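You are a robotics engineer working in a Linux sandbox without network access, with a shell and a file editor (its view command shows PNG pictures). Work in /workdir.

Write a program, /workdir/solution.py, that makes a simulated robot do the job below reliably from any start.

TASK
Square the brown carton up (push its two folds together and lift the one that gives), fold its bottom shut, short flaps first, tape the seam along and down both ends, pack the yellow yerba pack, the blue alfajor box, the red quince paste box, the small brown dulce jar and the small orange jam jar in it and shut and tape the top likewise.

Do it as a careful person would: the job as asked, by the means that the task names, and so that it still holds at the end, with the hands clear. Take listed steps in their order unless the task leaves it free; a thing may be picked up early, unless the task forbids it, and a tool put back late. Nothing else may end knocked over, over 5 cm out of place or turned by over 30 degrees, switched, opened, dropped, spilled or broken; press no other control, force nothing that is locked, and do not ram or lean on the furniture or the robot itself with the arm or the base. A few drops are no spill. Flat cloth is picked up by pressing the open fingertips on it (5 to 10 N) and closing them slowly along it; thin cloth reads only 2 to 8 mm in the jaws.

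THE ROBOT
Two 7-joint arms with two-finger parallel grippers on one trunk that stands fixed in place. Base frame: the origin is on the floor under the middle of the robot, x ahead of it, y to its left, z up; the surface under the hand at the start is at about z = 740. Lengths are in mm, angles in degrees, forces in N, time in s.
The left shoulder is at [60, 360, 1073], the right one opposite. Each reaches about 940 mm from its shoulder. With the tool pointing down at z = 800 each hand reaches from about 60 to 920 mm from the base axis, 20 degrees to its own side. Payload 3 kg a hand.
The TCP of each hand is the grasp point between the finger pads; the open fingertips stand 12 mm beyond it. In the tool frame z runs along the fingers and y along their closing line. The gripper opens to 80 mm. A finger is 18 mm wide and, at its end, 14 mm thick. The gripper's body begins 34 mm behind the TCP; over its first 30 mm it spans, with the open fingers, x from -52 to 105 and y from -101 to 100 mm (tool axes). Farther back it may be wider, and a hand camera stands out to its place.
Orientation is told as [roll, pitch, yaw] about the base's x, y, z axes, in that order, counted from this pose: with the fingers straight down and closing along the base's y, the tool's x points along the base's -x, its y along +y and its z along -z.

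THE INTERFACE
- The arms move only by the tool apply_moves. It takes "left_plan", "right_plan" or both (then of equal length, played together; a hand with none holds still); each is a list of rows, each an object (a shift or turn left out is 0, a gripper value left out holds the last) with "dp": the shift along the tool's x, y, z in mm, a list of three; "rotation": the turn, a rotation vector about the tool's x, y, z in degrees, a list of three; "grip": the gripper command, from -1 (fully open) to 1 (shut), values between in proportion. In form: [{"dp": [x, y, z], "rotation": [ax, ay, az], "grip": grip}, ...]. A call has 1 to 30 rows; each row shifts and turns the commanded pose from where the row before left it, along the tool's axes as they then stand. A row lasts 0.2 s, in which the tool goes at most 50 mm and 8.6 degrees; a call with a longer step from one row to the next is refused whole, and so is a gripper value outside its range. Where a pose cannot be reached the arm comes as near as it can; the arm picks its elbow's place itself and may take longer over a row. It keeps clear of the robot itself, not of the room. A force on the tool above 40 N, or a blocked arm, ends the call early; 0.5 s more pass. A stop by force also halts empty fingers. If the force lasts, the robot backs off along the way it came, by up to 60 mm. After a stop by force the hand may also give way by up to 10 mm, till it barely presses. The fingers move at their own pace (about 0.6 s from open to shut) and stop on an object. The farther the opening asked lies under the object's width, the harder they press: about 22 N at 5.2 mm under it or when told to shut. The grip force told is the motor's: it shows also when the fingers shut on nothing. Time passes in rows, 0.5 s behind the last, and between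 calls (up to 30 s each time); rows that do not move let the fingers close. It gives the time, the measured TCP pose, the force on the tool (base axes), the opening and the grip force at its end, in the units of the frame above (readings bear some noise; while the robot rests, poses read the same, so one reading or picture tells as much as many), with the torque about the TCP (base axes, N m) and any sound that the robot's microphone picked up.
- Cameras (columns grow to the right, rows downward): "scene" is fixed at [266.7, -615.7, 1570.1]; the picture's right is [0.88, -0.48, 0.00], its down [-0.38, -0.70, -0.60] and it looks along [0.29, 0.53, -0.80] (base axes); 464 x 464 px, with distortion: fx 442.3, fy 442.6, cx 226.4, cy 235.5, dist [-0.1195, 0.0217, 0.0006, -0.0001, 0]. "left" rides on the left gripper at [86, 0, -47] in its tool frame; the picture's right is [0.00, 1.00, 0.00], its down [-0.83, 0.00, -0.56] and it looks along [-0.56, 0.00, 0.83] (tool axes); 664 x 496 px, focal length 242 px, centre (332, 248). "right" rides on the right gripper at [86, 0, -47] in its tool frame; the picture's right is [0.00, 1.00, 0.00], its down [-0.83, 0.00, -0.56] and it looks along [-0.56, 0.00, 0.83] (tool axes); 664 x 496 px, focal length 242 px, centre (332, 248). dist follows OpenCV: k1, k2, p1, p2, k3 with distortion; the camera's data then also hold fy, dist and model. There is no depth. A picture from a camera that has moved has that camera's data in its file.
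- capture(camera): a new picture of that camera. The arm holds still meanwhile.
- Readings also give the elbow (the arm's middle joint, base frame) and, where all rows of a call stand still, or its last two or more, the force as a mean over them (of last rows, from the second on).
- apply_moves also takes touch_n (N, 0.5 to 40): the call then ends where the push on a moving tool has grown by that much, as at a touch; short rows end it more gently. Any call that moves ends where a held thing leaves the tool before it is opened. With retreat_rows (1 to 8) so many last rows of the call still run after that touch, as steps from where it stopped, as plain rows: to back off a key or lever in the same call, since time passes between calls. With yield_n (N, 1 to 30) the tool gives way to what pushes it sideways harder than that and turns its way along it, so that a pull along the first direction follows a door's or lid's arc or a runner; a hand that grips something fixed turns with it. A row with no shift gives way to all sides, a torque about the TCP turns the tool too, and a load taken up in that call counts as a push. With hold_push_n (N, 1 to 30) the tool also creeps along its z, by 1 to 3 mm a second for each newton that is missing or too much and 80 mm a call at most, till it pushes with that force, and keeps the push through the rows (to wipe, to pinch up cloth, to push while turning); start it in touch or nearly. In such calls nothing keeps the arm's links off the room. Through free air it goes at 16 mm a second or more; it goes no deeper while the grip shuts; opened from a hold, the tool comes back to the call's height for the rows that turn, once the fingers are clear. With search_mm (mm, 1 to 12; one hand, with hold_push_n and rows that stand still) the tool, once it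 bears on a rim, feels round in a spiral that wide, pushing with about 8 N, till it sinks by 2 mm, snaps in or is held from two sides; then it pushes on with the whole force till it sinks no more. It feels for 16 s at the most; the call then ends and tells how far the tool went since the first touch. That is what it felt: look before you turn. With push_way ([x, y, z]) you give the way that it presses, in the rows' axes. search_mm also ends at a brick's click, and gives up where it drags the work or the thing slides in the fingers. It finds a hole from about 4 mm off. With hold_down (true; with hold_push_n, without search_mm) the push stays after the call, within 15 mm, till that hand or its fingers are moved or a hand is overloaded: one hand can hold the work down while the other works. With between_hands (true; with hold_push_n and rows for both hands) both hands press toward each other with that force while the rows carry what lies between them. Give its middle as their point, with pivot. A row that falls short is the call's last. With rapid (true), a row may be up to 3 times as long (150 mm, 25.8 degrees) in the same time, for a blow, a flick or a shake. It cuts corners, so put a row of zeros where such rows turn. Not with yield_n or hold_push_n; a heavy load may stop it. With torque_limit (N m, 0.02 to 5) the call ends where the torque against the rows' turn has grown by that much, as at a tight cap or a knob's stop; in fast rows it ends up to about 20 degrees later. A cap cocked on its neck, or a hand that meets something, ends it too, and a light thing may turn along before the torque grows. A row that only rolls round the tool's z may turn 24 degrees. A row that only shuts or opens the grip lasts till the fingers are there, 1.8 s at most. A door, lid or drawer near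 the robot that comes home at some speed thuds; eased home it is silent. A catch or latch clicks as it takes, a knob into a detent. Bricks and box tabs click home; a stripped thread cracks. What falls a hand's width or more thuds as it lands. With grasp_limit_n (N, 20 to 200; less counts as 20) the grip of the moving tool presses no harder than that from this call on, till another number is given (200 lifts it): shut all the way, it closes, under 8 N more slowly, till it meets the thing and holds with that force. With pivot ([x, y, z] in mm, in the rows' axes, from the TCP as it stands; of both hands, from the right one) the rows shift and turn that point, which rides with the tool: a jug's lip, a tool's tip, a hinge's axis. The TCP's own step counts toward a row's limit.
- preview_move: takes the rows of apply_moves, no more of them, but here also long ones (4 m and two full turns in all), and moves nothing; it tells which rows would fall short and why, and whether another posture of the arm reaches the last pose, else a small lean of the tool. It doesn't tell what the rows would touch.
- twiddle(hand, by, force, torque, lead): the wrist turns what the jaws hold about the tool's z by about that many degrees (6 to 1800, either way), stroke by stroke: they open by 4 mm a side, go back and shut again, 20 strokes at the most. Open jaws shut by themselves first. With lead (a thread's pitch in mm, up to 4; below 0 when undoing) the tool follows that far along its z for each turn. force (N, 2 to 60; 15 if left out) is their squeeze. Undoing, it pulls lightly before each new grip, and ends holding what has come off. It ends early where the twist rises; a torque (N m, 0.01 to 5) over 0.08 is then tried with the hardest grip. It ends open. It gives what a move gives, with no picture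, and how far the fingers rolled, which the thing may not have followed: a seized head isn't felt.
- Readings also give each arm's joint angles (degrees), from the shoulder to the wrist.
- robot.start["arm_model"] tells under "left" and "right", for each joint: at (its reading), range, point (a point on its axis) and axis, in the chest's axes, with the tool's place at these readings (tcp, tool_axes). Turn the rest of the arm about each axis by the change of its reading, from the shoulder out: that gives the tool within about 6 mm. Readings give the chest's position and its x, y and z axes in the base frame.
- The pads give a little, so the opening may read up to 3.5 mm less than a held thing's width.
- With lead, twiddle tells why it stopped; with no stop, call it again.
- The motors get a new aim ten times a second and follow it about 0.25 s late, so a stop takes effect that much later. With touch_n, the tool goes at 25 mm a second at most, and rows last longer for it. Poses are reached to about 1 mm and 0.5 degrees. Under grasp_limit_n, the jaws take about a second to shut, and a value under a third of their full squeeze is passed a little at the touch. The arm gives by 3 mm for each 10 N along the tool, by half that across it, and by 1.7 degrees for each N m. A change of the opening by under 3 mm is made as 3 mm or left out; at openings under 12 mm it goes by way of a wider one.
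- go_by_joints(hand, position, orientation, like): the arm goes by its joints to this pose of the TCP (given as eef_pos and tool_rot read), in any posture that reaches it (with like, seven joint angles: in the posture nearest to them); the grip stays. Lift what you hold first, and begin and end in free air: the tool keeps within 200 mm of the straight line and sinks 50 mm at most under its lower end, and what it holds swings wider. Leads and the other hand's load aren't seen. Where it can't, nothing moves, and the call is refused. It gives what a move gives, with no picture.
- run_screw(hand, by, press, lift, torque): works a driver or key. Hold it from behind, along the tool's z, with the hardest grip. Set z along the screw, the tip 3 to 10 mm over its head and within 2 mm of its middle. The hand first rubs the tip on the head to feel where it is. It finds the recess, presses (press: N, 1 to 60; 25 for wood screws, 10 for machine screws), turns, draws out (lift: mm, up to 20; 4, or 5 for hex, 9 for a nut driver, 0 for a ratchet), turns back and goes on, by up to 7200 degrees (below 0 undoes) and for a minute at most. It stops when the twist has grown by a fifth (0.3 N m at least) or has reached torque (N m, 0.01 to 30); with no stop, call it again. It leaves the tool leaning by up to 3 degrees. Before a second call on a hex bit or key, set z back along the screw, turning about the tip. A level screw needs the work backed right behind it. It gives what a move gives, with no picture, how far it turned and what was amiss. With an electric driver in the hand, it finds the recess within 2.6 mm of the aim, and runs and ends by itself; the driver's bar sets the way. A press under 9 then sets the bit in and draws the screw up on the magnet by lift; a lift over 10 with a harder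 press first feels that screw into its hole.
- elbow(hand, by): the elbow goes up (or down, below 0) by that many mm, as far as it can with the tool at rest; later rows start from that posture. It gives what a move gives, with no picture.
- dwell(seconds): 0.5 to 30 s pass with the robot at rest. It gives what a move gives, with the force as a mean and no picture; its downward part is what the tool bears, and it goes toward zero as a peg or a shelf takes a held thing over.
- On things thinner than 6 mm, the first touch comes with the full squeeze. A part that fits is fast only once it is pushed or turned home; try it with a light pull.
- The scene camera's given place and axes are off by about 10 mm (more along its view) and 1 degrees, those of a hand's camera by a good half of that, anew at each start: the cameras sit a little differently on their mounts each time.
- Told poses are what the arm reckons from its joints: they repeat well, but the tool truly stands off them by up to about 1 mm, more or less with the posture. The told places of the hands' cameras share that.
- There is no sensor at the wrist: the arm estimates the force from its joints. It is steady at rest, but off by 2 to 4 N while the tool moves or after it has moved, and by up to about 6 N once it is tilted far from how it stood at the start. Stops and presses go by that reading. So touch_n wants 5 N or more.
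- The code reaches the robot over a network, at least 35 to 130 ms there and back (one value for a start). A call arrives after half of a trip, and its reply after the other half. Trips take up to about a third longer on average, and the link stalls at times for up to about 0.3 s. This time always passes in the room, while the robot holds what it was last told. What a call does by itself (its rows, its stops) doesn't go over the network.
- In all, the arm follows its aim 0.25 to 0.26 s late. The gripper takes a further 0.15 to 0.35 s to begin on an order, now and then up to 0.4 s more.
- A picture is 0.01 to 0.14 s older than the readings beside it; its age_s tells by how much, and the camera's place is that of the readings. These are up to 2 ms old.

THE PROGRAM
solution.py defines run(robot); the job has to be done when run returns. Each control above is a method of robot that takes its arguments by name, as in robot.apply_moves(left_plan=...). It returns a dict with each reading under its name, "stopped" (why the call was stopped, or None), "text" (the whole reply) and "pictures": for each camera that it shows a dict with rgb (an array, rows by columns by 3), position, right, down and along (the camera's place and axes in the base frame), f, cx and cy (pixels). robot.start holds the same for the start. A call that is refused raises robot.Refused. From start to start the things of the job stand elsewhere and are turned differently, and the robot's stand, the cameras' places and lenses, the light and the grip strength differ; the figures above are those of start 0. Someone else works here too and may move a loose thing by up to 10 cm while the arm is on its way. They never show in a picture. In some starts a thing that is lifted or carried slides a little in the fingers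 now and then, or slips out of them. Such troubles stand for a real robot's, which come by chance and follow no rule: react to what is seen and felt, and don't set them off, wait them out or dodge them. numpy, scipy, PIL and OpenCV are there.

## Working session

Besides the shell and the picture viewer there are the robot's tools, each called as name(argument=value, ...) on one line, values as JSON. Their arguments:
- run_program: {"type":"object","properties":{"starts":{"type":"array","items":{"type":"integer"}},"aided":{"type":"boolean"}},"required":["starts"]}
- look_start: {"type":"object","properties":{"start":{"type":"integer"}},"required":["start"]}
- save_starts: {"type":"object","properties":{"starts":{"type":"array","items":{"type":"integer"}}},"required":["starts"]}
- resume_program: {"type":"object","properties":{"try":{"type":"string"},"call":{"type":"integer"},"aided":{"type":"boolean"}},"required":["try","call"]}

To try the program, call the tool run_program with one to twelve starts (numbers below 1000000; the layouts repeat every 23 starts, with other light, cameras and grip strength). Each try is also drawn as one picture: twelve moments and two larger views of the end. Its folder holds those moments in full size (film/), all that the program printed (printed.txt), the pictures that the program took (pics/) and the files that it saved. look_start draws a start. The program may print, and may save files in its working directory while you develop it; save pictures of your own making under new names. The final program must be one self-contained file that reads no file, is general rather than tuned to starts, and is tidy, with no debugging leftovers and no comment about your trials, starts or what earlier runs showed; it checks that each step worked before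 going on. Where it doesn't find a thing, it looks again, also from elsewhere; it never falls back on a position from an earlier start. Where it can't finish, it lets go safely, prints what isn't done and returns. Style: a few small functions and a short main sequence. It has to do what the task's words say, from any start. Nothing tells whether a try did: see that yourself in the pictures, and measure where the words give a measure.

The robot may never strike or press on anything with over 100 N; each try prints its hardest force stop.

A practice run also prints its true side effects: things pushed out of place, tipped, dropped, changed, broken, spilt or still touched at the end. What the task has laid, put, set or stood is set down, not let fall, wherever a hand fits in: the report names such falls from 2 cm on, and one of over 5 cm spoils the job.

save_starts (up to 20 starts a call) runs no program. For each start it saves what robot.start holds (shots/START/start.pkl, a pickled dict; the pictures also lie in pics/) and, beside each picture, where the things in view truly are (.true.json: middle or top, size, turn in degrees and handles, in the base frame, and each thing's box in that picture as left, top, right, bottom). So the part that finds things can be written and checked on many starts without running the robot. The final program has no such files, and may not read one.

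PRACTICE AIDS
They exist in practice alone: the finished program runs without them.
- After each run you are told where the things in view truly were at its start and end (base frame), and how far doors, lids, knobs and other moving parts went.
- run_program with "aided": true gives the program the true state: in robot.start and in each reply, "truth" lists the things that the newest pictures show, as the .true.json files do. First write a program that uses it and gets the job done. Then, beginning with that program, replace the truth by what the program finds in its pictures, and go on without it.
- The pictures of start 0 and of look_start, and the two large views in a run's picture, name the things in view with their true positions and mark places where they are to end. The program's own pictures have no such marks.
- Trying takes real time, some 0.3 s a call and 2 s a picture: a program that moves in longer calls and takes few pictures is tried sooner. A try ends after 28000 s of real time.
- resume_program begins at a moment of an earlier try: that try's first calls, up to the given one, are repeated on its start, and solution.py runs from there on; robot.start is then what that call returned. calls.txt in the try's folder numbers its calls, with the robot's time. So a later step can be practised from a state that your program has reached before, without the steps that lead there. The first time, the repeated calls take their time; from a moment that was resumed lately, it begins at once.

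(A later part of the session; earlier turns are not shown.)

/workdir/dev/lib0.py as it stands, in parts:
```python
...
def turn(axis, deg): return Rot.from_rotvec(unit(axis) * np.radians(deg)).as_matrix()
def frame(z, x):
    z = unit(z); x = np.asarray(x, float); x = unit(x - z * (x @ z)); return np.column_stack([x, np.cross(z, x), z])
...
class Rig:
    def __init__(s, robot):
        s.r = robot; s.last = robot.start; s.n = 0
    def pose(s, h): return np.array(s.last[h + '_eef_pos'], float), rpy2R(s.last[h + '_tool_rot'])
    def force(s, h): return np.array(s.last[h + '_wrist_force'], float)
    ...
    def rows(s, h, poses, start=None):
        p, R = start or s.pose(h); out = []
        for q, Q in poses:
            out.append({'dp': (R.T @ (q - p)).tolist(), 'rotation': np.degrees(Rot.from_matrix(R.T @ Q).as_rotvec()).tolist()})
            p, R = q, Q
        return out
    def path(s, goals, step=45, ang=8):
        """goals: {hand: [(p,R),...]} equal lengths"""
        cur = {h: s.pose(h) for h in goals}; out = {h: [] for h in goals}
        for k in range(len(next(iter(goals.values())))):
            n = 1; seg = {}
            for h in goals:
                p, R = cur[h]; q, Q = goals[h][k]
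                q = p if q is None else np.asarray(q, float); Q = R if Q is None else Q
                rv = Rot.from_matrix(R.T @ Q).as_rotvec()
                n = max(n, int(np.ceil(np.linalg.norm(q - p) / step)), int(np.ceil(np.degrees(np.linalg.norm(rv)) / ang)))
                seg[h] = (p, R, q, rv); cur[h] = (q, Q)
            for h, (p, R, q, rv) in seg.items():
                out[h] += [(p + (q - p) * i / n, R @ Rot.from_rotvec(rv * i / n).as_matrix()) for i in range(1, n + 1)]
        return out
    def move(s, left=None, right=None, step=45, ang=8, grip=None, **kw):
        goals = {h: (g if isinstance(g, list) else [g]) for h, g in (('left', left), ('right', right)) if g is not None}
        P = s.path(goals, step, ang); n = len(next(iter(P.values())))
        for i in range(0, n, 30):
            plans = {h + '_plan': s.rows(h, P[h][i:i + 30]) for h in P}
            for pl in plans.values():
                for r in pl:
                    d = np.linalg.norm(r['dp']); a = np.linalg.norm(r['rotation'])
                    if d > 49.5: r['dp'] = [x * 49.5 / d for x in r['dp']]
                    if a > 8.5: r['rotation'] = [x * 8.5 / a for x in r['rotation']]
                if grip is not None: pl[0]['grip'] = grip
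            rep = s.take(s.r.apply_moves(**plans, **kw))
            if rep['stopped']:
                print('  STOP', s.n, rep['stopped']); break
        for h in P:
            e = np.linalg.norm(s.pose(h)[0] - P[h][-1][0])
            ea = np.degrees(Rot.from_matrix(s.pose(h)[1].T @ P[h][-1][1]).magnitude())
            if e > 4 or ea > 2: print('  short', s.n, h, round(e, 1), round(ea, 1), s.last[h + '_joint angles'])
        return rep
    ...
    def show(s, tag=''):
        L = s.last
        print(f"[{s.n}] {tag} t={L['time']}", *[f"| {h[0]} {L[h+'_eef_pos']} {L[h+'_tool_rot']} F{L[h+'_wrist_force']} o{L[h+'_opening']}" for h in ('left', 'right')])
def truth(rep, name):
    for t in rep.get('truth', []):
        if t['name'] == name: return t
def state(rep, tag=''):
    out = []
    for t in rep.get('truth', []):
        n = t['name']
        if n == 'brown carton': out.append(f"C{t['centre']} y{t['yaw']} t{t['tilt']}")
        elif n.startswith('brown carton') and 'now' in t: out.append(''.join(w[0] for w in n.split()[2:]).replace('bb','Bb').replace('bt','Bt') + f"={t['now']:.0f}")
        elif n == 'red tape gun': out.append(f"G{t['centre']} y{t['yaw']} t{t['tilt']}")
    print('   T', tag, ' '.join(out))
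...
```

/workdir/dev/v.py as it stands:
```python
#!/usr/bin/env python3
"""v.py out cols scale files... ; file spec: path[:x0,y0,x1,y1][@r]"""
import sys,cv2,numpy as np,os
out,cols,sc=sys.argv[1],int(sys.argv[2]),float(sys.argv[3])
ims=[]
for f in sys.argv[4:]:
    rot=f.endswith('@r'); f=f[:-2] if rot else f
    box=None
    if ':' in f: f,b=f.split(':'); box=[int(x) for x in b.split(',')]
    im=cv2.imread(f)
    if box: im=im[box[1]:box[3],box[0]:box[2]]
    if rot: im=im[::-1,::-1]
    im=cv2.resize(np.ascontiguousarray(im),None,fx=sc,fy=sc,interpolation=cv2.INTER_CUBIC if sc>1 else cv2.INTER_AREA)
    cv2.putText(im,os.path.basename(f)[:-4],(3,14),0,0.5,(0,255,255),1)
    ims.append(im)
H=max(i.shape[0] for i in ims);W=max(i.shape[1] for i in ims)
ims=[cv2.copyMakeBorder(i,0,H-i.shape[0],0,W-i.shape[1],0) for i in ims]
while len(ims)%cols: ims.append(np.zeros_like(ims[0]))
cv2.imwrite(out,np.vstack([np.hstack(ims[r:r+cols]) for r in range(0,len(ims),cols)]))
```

```bash
cd /workdir; cut -c1-200 runs/007_start2/printed.txt | head -24; ls runs/007_start2/pics/*.png; P=runs/007_start2/pics; dev/v.py dev/a.png 3 0.9 $(ls $P/*.png | tail -n +4)
```

```text
[2]  t=4.8 | l [559.9, -95.4, 753.4] [0.0, -0.1, -90.0] F[-1.7, 0.6, 2.9] o50.0 | r [560.4, -533.3, 756.0] [-0.2, 14.3, 89.8] F[0.1, 0.7, 1.0] o50.0
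   T  C[560.0, -235.0, 742.0] y-90.0 t0 rw=2 lw=2 G[579.0, -635.0, 769.0] y0.0 t0 rtf=-0 rbf=-0 ltf=0 lbf=0 bw=178 Btf=0
   T  C[560.0, -235.0, 742.0] y-90.0 t0 rw=2 lw=2 G[579.0, -635.0, 769.0] y0.0 t0 rtf=-0 rbf=-0 ltf=0 lbf=0 bw=178 Btf=0 Bbf=0
[3]  t=6.2 | l [560.4, -104.1, 753.5] [-0.1, -0.1, -90.0] F[-0.3, 0.4, 1.6] o50.0 | r [559.3, -525.6, 755.2] [-0.1, 14.3, 89.8] F[1.3, -0.1, -0.4] o50.0
[4] 283 t=7.5 | l [560.3, -104.1, 753.6] [0.0, -0.1, -90.0] F[-0.3, 0.4, 1.7] o50.0 | r [560.8, -524.6, 755.9] [0.0, 13.6, 90.3] F[0.0, 0.2, 0.5] o50.0
   T  C[560.0, -235.0, 742.0] y-90.0 t0 rw=2 lw=2 G[579.0, -635.0, 769.0] y0.0 t0 rtf=-0 ltf=0 rbf=-0 lbf=0 bw=178 Btf=0 Bbf=0
[5] 281 t=8.8 | l [560.2, -104.2, 753.6] [0.0, -0.1, -90.0] F[-0.3, 0.4, 1.6] o50.0 | r [559.5, -521.6, 755.5] [0.3, 13.9, 89.9] F[0.3, -1.1, -0.2] o50.0
   T  C[560.0, -233.0, 742.0] y-90.0 t0 rw=2 lw=2 G[579.0, -635.0, 769.0] y0.0 t0 ltf=0 rbf=-0 rtf=-0 lbf=0 bw=178 Bbf=0 Btf=0
[6] 279 t=9.8 | l [560.7, -103.6, 753.7] [0.0, 0.0, -90.0] F[-1.5, 4.4, 0.9] o50.0 | r [559.5, -520.3, 755.7] [-0.1, 14.3, 89.8] F[1.1, -3.1, 0.6] o50.0
   T  C[560.0, -232.0, 742.0] y-90.0 t0 rw=2 lw=2 G[579.0, -635.0, 769.0] y0.0 t0 ltf=0 rtf=-0 rbf=-0 lbf=0 bw=178 Btf=0 Bbf=0
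[7] 277 t=11.1 | l [560.7, -102.6, 754.0] [-0.1, 0.3, -90.0] F[-1.9, 5.7, 1.9] o50.0 | r [560.9, -519.1, 755.9] [-0.1, 13.7, 90.0] F[0.7, -4.2, 0.3] o50.0
   T  C[561.0, -231.0, 742.0] y-90.0 t0 rw=2 lw=2 G[579.0, -635.0, 769.0] y0.0 t0 ltf=0 rtf=-0 rbf=-0 lbf=0 bw=178 Btf=0 Bbf=0
[8] 2 t=12.1 | l [560.6, -102.3, 753.6] [-0.1, 0.3, -90.2] F[-2.1, 7.3, 2.8] o50.0 | r [559.3, -518.6, 761.8] [0.0, 13.8, 89.9] F[0.3, -6.0, 0.1] o50.0
   T  C[560.0, -231.0, 744.0] y-90.0 t1 rw=2 lw=2 G[579.0, -635.0, 769.0] y0.0 t0 ltf=0 rtf=-0 rbf=-0 lbf=0 bw=178 Btf=0 Bbf=0
[9] 4 t=13.2 | l [561.2, -101.4, 753.2] [-0.1, 0.4, -90.1] F[-1.3, 9.3, 3.9] o50.0 | r [560.1, -517.2, 766.5] [0.0, 14.6, 90.0] F[1.1, -7.5, -0.4] o50.0
   T  C[561.0, -230.0, 745.0] y-90.0 t2 lw=2 rw=2 G[579.0, -635.0, 769.0] y0.0 t0 ltf=0 rtf=-0 rbf=-0 lbf=0 bw=178 ftf=0 Btf=0
[10] 6 t=14.2 | l [561.2, -101.2, 753.2] [-0.1, 0.4, -90.1] F[-1.4, 9.8, 3.8] o50.0 | r [560.3, -516.6, 773.5] [0.0, 14.0, 90.0] F[0.3, -7.2, -1.5] o50.0
   T  C[561.0, -229.0, 747.0] y-90.0 t2 lw=2 rw=2 G[579.0, -635.0, 769.0] y0.0 t0 ltf=0 rtf=-0 rbf=-0 lbf=0 bw=178 ftf=0 Btf=0
[11] 10 t=15.4 | l [561.1, -100.6, 753.5] [-0.2, 0.4, -90.2] F[-1.6, 11.1, 4.3] o50.0 | r [558.8, -515.6, 783.6] [0.1, 14.1, 89.9] F[2.1, -11.3, -1.1] o50.0
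   T  C[560.0, -229.0, 750.0] y-90.0 t4 lw=2 rw=2 ltf=0 rtf=-0 rbf=-0 lbf=0 G[579.0, -635.0, 769.0] y0.0 t0 bw=178 ftf=0 Btf=0
[12] 15 t=16.9 | l [561.2, -99.7, 753.4] [-0.2, 0.5, -90.1] F[-2.5, 13.6, 5.4] o50.0 | r [560.2, -512.8, 797.4] [-0.1, 13.9, 89.9] F[0.8, -16.5, -0.8] o50.0
   T  C[561.0, -228.0, 754.0] y-90.0 t6 lw=2 rw=2 ltf=0 rtf=-0 rbf=-0 lbf=0 bw=178 G[579.0, -635.0, 769.0] y0.0 t0 ftf=0 Btf=0
[13] 20 t=18.3 | l [561.9, -97.6, 753.4] [-0.2, 0.7, -90.1] F[-2.1, 17.2, 6.7] o50.0 | r [560.2, -508.8, 811.7] [-0.1, 14.0, 89.8] F[1.0, -21.4, 1.7] o50.0
   T  C[561.0, -225.0, 758.0] y-90.0 t8 lw=2 rw=2 ltf=0 lbf=0 rtf=-0 rbf=-0 bw=178 G[579.0, -635.0, 769.0] y0.0 t0 ftf=0 Btf=0
runs/007_start2/pics/000_left.png
runs/007_start2/pics/000_right.png
runs/007_start2/pics/000_scene.png
runs/007_start2/pics/003_right.png
runs/007_start2/pics/004_left.png
runs/007_start2/pics/022_right.png
runs/007_start2/pics/023_left.png
runs/007_start2/pics/024_scene.png
runs/007_start2/pics/030_scene.png
```

View /workdir/dev/a.png

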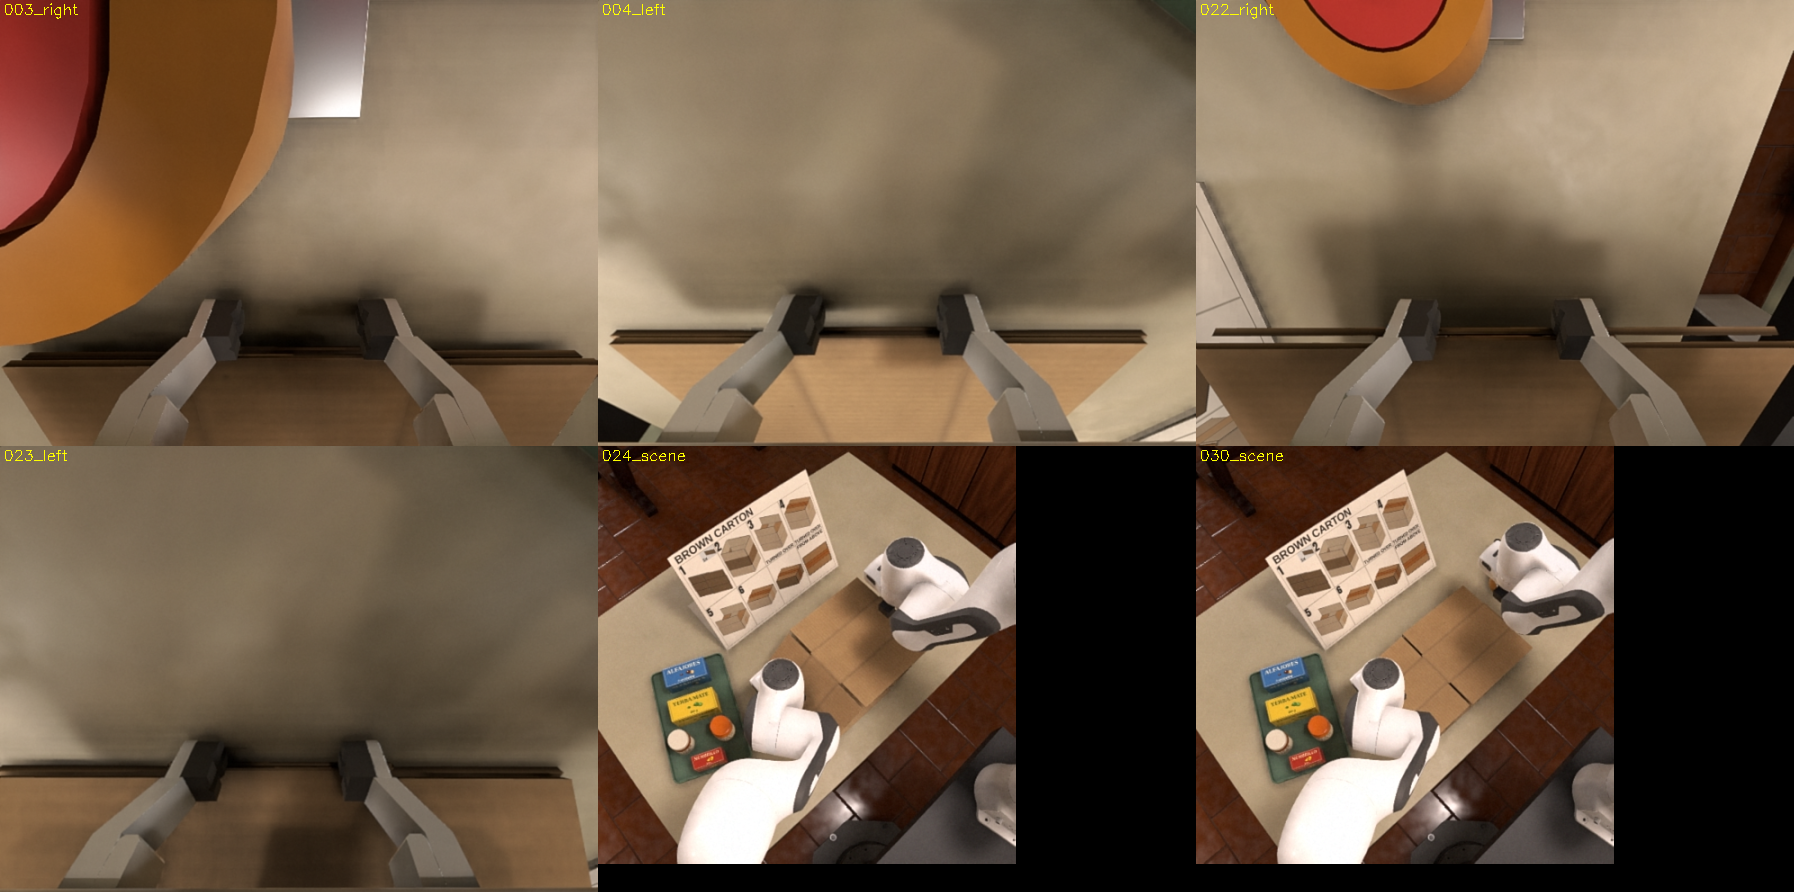

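```bash
cd /workdir; python3 - <<'E'
s=open('dev/lib0.py').read()
s=s.replace("s.r = robot; s.last = robot.start; s.n = 0","s.r = robot; s.last = robot.start; s.n = 0\n        s.aim = {h: s.pose(h) for h in ('left', 'right')}")
s=s.replace("p, R = start or s.pose(h); out = []","p, R = start or s.aim[h]; out = []")
s=s.replace("cur = {h: s.pose(h) for h in goals}","cur = {h: s.aim[h] for h in goals}")
s=s.replace("""            if rep['stopped']:
                print('  STOP', s.n, rep['stopped']); break
""","""            for h in P: s.aim[h] = P[h][i:i + 30][-1]
            if rep['stopped']:
                for h in P: s.aim[h] = s.pose(h)
                print('  STOP', s.n, rep['stopped']); break
""")
s=s.replace("if e > 4 or ea > 2: print(","if e > 12 or ea > 4:\n                s.aim[h] = s.pose(h); print(")
open('dev/lib0.py','w').write(s)
E
cat > dev/e5.py <<'E'
def run(robot):
    g = Rig(robot)
    t = truth(robot.start, 'brown carton'); C = np.array([*t['centre'][:2], 740.]); a = np.radians(t['yaw'])
    u = np.array([np.cos(a), np.sin(a), 0]); v = np.cross(Z, u)
    def tipL(uu, z, lean=0):
        R = turn(v, -lean) @ frame(-Z, -u); return (C + u * uu + Z * z - R @ np.array([-9, 0, 7.]), R)
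    def tipR(uu, z, lean=0):
        R = turn(v, lean) @ frame(-Z, u); return (C + u * uu + Z * z - R @ np.array([-9, 0, 7.]), R)
    g.move(left=tipL(-135, 120), right=tipR(295, 120, -14), grip=-0.25)
    g.move(left=tipL(-130, 6), right=tipR(292, 7, -14), step=20); g.show()
    state(robot.capture(camera='right'))
    rep = g.move(left=tipL(-116, 6), right=tipR(276, 7, -14), step=5); g.show(); state(rep)
    def conf(th, tilt):
        r = np.radians(th); b = np.radians(tilt)
        B = np.array([120., 2]); A = B + 241 * np.array([-np.cos(b), np.sin(b)]); Cc = B + 161 * np.array([np.cos(r - b), np.sin(r - b)])
        return A, Cc
    for th, tilt, ll, lr, sq in ((10, 0, 0, -10, 6), (20, 0, 0, -5, 7), (30, 0, 0, 0, 5), (45, 3, 5, 0, 2), (60, 12, 15, 5, 0), (75, 22, 28, 15, 0), (90, 30, 38, 25, 0), (105, 35, 42, 30, 0), (118, 38, 45, 35, 0)):
        A, Cc = conf(th, tilt)
        rep = g.move(left=tipL(A[0] + sq, A[1] + 4 * (th < 50), ll), right=tipR(Cc[0] - sq, Cc[1], lr), step=6); g.show(th); state(rep)
    state(robot.capture(camera='right')); state(robot.capture(camera='left')); state(robot.capture(camera='scene'))
    for d in (10, 20, 30, 45, 70):
        rep = g.move(left=tipL(A[0] - d, A[1], ll), right=tipR(Cc[0] + d, Cc[1], lr), step=5); state(rep, d)
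    state(robot.capture(camera='scene'))
E
cat dev/lib0.py dev/e5.py > solution.py
```

```text
(no output)
```

run_program(starts=[2], aided=true)

```text
start 2: the program ran to its end; ended at 31 s after 22 calls; force stops 1, the hardest at 43 N; side effects: none; picture: runs/008_start2/film.png
truly, at the start (base frame, mm): brown carton middle [560.0, -235.0, 742.0], turned -90.0 degrees; yellow yerba pack middle [721.0, 64.0, 775.0], turned -112.0 degrees; brown carton inside top [515.0, -235.0, 823.0], turned -90.0 degrees; blue alfajor box middle [806.0, 29.0, 771.0], turned -112.0 degrees; red quince paste box middle [596.0, 115.0, 767.0], turned -112.0 degrees; small brown dulce jar middle [671.0, 140.0, 779.0], turned -112.0 degrees; small orange jam jar middle [632.0, 44.0, 779.0], turned -112.0 degrees; brown carton front bottom flap middle [469.0, -235.0, 742.0], turned to 0.0 degrees (shut 90.0, open 0.0); brown carton left bottom flap middle [473.0, -195.0, 748.0], turned to 0.0 degrees (shut 90.0, open 0.0); brown carton back bottom flap middle [469.0, -395.0, 751.0], turned to 0.0 degrees (shut 90.0, open 0.0); brown carton left wall middle [560.0, -195.0, 748.0], turned to 2.0 degrees (shut 90.0, open 0.0); brown carton back wall middle [560.0, -395.0, 751.0], turned to 178.0 degrees (shut 90.0, open 0.0); brown carton front top flap middle [651.0, -235.0, 742.0], turned to 0.0 degrees (shut 90.0, open 0.0); brown carton left top flap middle [647.0, -195.0, 748.0], turned to 0.0 degrees (shut 90.0, open 0.0); brown carton back top flap middle [651.0, -395.0, 751.0], turned to 0.0 degrees (shut 90.0, open 0.0); green parts tray middle [709.0, 69.0, 746.0], turned -112.0 degrees
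truly, at the end (base frame, mm): yellow yerba pack middle [721.0, 64.0, 775.0], turned -112.0 degrees; brown carton inside top [515.0, -228.0, 823.0], turned -89.0 degrees; blue alfajor box middle [806.0, 29.0, 771.0], turned -112.0 degrees; red quince paste box middle [596.0, 115.0, 767.0], turned -112.0 degrees; small brown dulce jar middle [671.0, 140.0, 779.0], turned -112.0 degrees; small orange jam jar middle [632.0, 44.0, 779.0], turned -112.0 degrees; brown carton back wall middle [562.0, -386.0, 766.0], turned to 172.7 degrees (shut 90.0, open 0.0); brown carton left wall middle [559.0, -187.0, 756.0], turned to 7.3 degrees (shut 90.0, open 0.0); brown carton right bottom flap middle [475.0, -428.0, 752.0], turned to -0.0 degrees (shut 90.0, open 0.0); brown carton right top flap middle [650.0, -426.0, 752.0], turned to -0.1 degrees (shut 90.0, open 0.0); brown carton back bottom flap middle [470.0, -387.0, 766.0], turned to 0.0 degrees (shut 90.0, open 0.0); brown carton back top flap middle [653.0, -385.0, 766.0], turned to 0.0 degrees (shut 90.0, open 0.0); brown carton left top flap middle [646.0, -185.0, 756.0], turned to 0.0 degrees (shut 90.0, open 0.0); brown carton left bottom flap middle [471.0, -188.0, 756.0], turned to 0.0 degrees (shut 90.0, open 0.0); red tape gun middle [579.0, -635.0, 769.0], turned 0.0 degrees; brown carton front top flap middle [651.0, -226.0, 742.0], turned to 0.3 degrees (shut 90.0, open 0.0)
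truly, parts that move: brown carton front bottom flap turns from 90 (shut) to 0 (open) degrees: 0 at the start, 0 to 0.6 on the way, 0.6 at the end; brown carton left bottom flap turns from 90 (shut) to 0 (open) degrees: 0 at the start, 0 to 0 on the way, 0 at the end; brown carton back bottom flap turns from 90 (shut) to 0 (open) degrees: 0 at the start, 0 to 0 on the way, 0 at the end; brown carton left wall turns from 90 (shut) to 0 (open) degrees: 2 at the start, 2 to 7.3 on the way, 7.3 at the end; brown carton back wall turns from 90 (shut) to 0 (open) degrees: 178 at the start, 172.7 to 178 on the way, 172.7 at the end; brown carton front top flap turns from 90 (shut) to 0 (open) degrees: 0 at the start, 0 to 0.3 on the way, 0.3 at the end; brown carton left top flap turns from 90 (shut) to 0 (open) degrees: 0 at the start, 0 to 0 on the way, 0 at the end; brown carton back top flap turns from 90 (shut) to 0 (open) degrees: 0 at the start, 0 to 0 on the way, 0 at the end
4, 6.3] o50.0
   T  C[561.0, -217.0, 776.0] y-90.0 t15 lw=2 rw=2 ltf=0 lbf=0 rbf=-0 rtf=-0 bw=178 ftf=0 fbf=0
  STOP 8 stopped in row 4 (right hand): the force on the tool passed its limit at 43 N (the readings are from after the stop); the commanded pose is now the measured one
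  short 8 left 38.3 8.9 [24.3, 48.6, 18.0, 98.0, -15.5, 32.4, -41.1]
  short 8 right 22.0 5.0 [-22.8, 15.0, 7.5, 133.8, -3.8, 31.5, -102.1]
[8] 60 t=16.0 | l [562.9, -90.4, 763.0] [-0.4, -6.1, -90.0] F[-1.0, -1.7, 2.2] o50.0 | r [560.2, -494.1, 864.8] [0.1, 0.0, 89.9] F[0.2, 0.0, 0.8] o50.0
   T  C[559.0, -227.0, 742.0] y-89.0 t0 lw=7 ltf=0 rw=7 lbf=0 bw=173 rbf=-0 rtf=-0 ftf=0 fbf=1
[9] 75 t=19.2 | l [560.3, -120.3, 833.8] [0.3, -27.7, -90.1] F[-1.4, 0.7, -2.4] o50.0 | r [559.9, -462.8, 875.3] [-0.1, -15.0, 90.0] F[-0.2, 0.2, 0.0] o50.0
   T  C[559.0, -227.0, 742.0] y-89.0 t0 lw=7 rw=7 ltf=0 bw=173 lbf=0 rbf=-0 rtf=-0 Bbf=0 Btf=0
[10] 90 t=21.1 | l [560.2, -135.3, 862.3] [-0.1, -37.6, -89.8] F[-1.6, -0.1, 0.8] o50.0 | r [560.0, -447.3, 884.2] [0.1, -25.3, 89.9] F[0.0, -1.4, 0.1] o50.0
   T  C[559.0, -227.0, 742.0] y-89.0 t0 lw=7 bw=173 rw=7 ltf=0 lbf=0 rbf=-0 Bbf=0 rtf=-0 Btf=0
[11] 105 t=22.7 | l [560.9, -146.7, 878.7] [-0.1, -41.5, -89.8] F[0.6, -0.1, -0.5] o50.0 | r [560.1, -421.6, 894.6] [-0.2, -29.9, 90.1] F[-0.8, -1.1, -0.2] o50.0
   T  C[559.0, -227.0, 742.0] y-89.0 t0 lw=7 bw=173 rw=7 ltf=0 lbf=0 Bbf=0 Btf=0 rbf=-0 rtf=-0
[12] 118 t=24.4 | l [559.8, -153.1, 888.5] [0.2, -44.5, -90.0] F[0.0, -0.3, 0.0] o50.0 | r [560.4, -394.8, 901.2] [0.1, -34.9, 89.9] F[-0.1, -0.9, 1.0] o50.0
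   T  C[559.0, -227.0, 742.0] y-89.0 t0 bw=173 lw=7 rw=7 ltf=0 Bbf=0 lbf=0 Btf=0 rbf=-0 rtf=-0
   T  C[559.0, -227.0, 742.0] y-89.0 t0 bw=173 lw=7 ltf=0 Bbf=0 lbf=0 Btf=0 ftf=0 fbf=1 G[579.0, -635.0, 769.0] y0.0 t0
   T  bw=173 lw=7 ltf=0 Bbf=0 lbf=0 Btf=0 ftf=0 fbf=1 G[579.0, -635.0, 769.0] y0.0 t0
   T  bw=173 lw=7 ltf=0 Bbf=0 lbf=0 Btf=0 ftf=0 fbf=1 G[579.0, -635.0, 769.0] y0.0 t0
   T 10 bw=173 lw=7 ltf=0 Bbf=0 Btf=0 lbf=0 ftf=0 fbf=1 G[579.0, -635.0, 769.0] y0.0 t0
   T 20 bw=173 lw=7 Bbf=0 ltf=0 Btf=0 lbf=0 ftf=0 fbf=1 G[579.0, -635.0, 769.0] y0.0 t0
   T 30 bw=173 lw=7 Bbf=0 ltf=0 Btf=0 lbf=0 ftf=0 fbf=1 G[579.0, -635.0, 769.0] y0.0 t0
   T 45 bw=173 lw=7 Bbf=0 Btf=0 ltf=0 lbf=0 ftf=0 fbf=1 G[579.0, -635.0, 769.0] y0.0 t0
   T 70 bw=173 lw=7 Bbf=0 Btf=0 ltf=0 lbf=0 G[579.0, -635.0, 769.0] y0.0 t0 ftf=0 fbf=1
   T  bw=173 lw=7 Bbf=0 Btf=0 ltf=0 lbf=0 G[579.0, -635.0, 769.0] y0.0 t0 ftf=0 fbf=1
```

```bash
cd /workdir; R=$(ls -d runs/* | tail -1); cut -c1-200 $R/printed.txt | head -16; dev/v.py dev/a.png 4 0.8 $(ls $R/pics/*.png | tail -n 4)
```

```text
[2]  t=6.3 | l [560.4, -95.4, 753.2] [0.0, -0.1, -89.8] F[0.5, 0.9, 4.2] o50.0 | r [559.8, -534.8, 756.2] [0.1, 14.2, 90.1] F[-0.1, 0.9, 0.8] o50.0
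   T  C[560.0, -235.0, 742.0] y-90.0 t0 lw=2 rw=2 G[579.0, -635.0, 769.0] y0.0 t0 ltf=0 rtf=-0 rbf=-0 lbf=0 bw=178 ftf=0
[3]  t=8.0 | l [560.8, -106.0, 753.2] [-0.1, 0.2, -90.0] F[-1.5, 8.9, 4.2] o50.3 | r [559.5, -522.4, 756.2] [0.1, 14.3, 89.8] F[0.6, -8.4, 1.2] o50.0
   T  C[560.0, -234.0, 742.0] y-90.0 t0 rw=2 lw=2 G[579.0, -635.0, 769.0] y0.0 t0 ltf=0 rtf=-0 rbf=-0 lbf=0 bw=178 Btf=0
[4] 10 t=9.4 | l [561.1, -105.5, 752.6] [0.0, 0.3, -90.0] F[-0.8, 10.6, 4.0] o50.0 | r [560.2, -520.8, 779.2] [0.0, 10.1, 89.8] F[-0.4, -11.4, -1.1] o50.0
   T  C[560.0, -234.0, 749.0] y-90.0 t3 lw=2 rw=2 G[579.0, -635.0, 769.0] y0.0 t0 ltf=0 rtf=-0 rbf=-0 lbf=0 bw=178 ftf=0
[5] 20 t=11.0 | l [562.7, -103.3, 752.3] [0.0, 0.5, -90.0] F[-0.9, 16.0, 3.7] o50.0 | r [559.3, -516.5, 806.3] [0.0, 5.5, 89.7] F[0.4, -18.5, 0.9] o50.0
   T  C[560.0, -231.0, 757.0] y-90.0 t7 lw=2 rw=2 ltf=0 rtf=-0 rbf=-0 lbf=0 bw=178 G[579.0, -635.0, 769.0] y0.0 t0 ftf=0
[6] 30 t=12.9 | l [562.7, -100.0, 752.4] [0.0, 0.6, -89.9] F[0.8, 20.8, 4.4] o50.0 | r [559.7, -509.1, 833.3] [0.0, 0.7, 89.8] F[-1.5, -22.3, 2.9] o50.0
   T  C[560.0, -227.0, 765.0] y-90.0 t11 lw=2 rw=2 ltf=0 rbf=-0 lbf=0 rtf=-0 bw=178 G[579.0, -635.0, 769.0] y0.0 t0 ftf=0
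  short 7 left 18.1 1.6 [26.5, 49.4, 16.2, 96.3, -16.7, 34.6, -39.2]
  short 7 right 14.0 0.8 [-22.2, 15.3, 6.9, 134.1, -5.1, 30.6, -100.9]
[7] 45 t=14.8 | l [563.0, -91.0, 756.5] [-0.1, -3.4, -89.9] F[-0.8, 29.5, -7.2] o50.0 | r [560.2, -494.8, 861.5] [0.0, 0.8, 89.8] F[1.5, -30.4, 6.3] o50.0
   T  C[561.0, -217.0, 776.0] y-90.0 t15 lw=2 rw=2 ltf=0 lbf=0 rbf=-0 rtf=-0 bw=178 ftf=0 fbf=0
  STOP 8 stopped in row 4 (right hand): the force on the tool passed its limit at 43 N (the readings are from after the stop); the commanded pose is now the measured one
  short 8 left 38.3 8.9 [24.3, 48.6, 18.0, 98.0, -15.5, 32.4, -41.1]
```

View /workdir/dev/a.png

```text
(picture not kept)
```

```bash
cd /workdir; cat >> dev/lib0.py <<'E'
def variant():
    p = '/workdir/dev/variant.txt'; k = int(open(p).read()); open(p, 'w').write(str(k + 1)); return k
def brief(rep):
    T = {t['name']: t for t in rep.get('truth', [])}; c = T.get('brown carton', {})
    th = [T[n]['now'] for n in ('brown carton left wall', 'brown carton right wall') if n in T] + [180 - T[n]['now'] for n in ('brown carton back wall',) if n in T]
    return f"th={th[0] if th else None} tilt={c.get('tilt')} C={c.get('centre')}"
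E
cat > dev/e6.py <<'E'
def run(robot):
    g = Rig(robot); k = variant()
    t = truth(robot.start, 'brown carton'); C = np.array([*t['centre'][:2], 740.]); a = np.radians(t['yaw'])
    u = np.array([np.cos(a), np.sin(a), 0]); v = np.cross(Z, u)
    ll, zl, lr, zr, inside = [(10, 1.5, -14, 2, 0), (10, 3.5, 10, 8, 1), (0, 1.5, 0, 2, 1)][k]
    def tipL(uu, z):
        R = turn(v, -ll) @ frame(-Z, -u); return (C + u * uu + Z * z - R @ np.array([-9, 0, 12.]), R)
    def tipR(uu, z):
        R = turn(v, lr) @ frame(-Z, -u if inside else u); return (C + u * uu + Z * z - R @ np.array([9 if inside else -9, 0, 12.]), R)
    g.move(left=tipL(-135, 120), right=tipR(295, 120), grip=-0.25)
    g.move(left=tipL(-128, zl), right=tipR(290, zr), step=20)
    robot.capture(camera='right')
    lift = 0
    for sq, lift in ((2, 0), (3, 6), (4, 12), (5, 12), (6, 12), (7, 12), (8, 12), (9, 12), (10, 12), (11, 12), (12, 12), (13, 12)):
        rep = g.move(left=tipL(-120 + sq, zl), right=tipR(280 - sq, zr + lift), step=4)
        print(k, sq, g.force('left'), g.force('right'), brief(rep))
        if abs(g.force('right')[1]) > 32 or truth(rep, 'brown carton left wall')['now'] > 5.5: break
    robot.capture(camera='right'); robot.capture(camera='left')
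E
cat dev/lib0.py dev/e6.py > solution.py; echo 0 > dev/variant.txt
```

```text
(no output)
```

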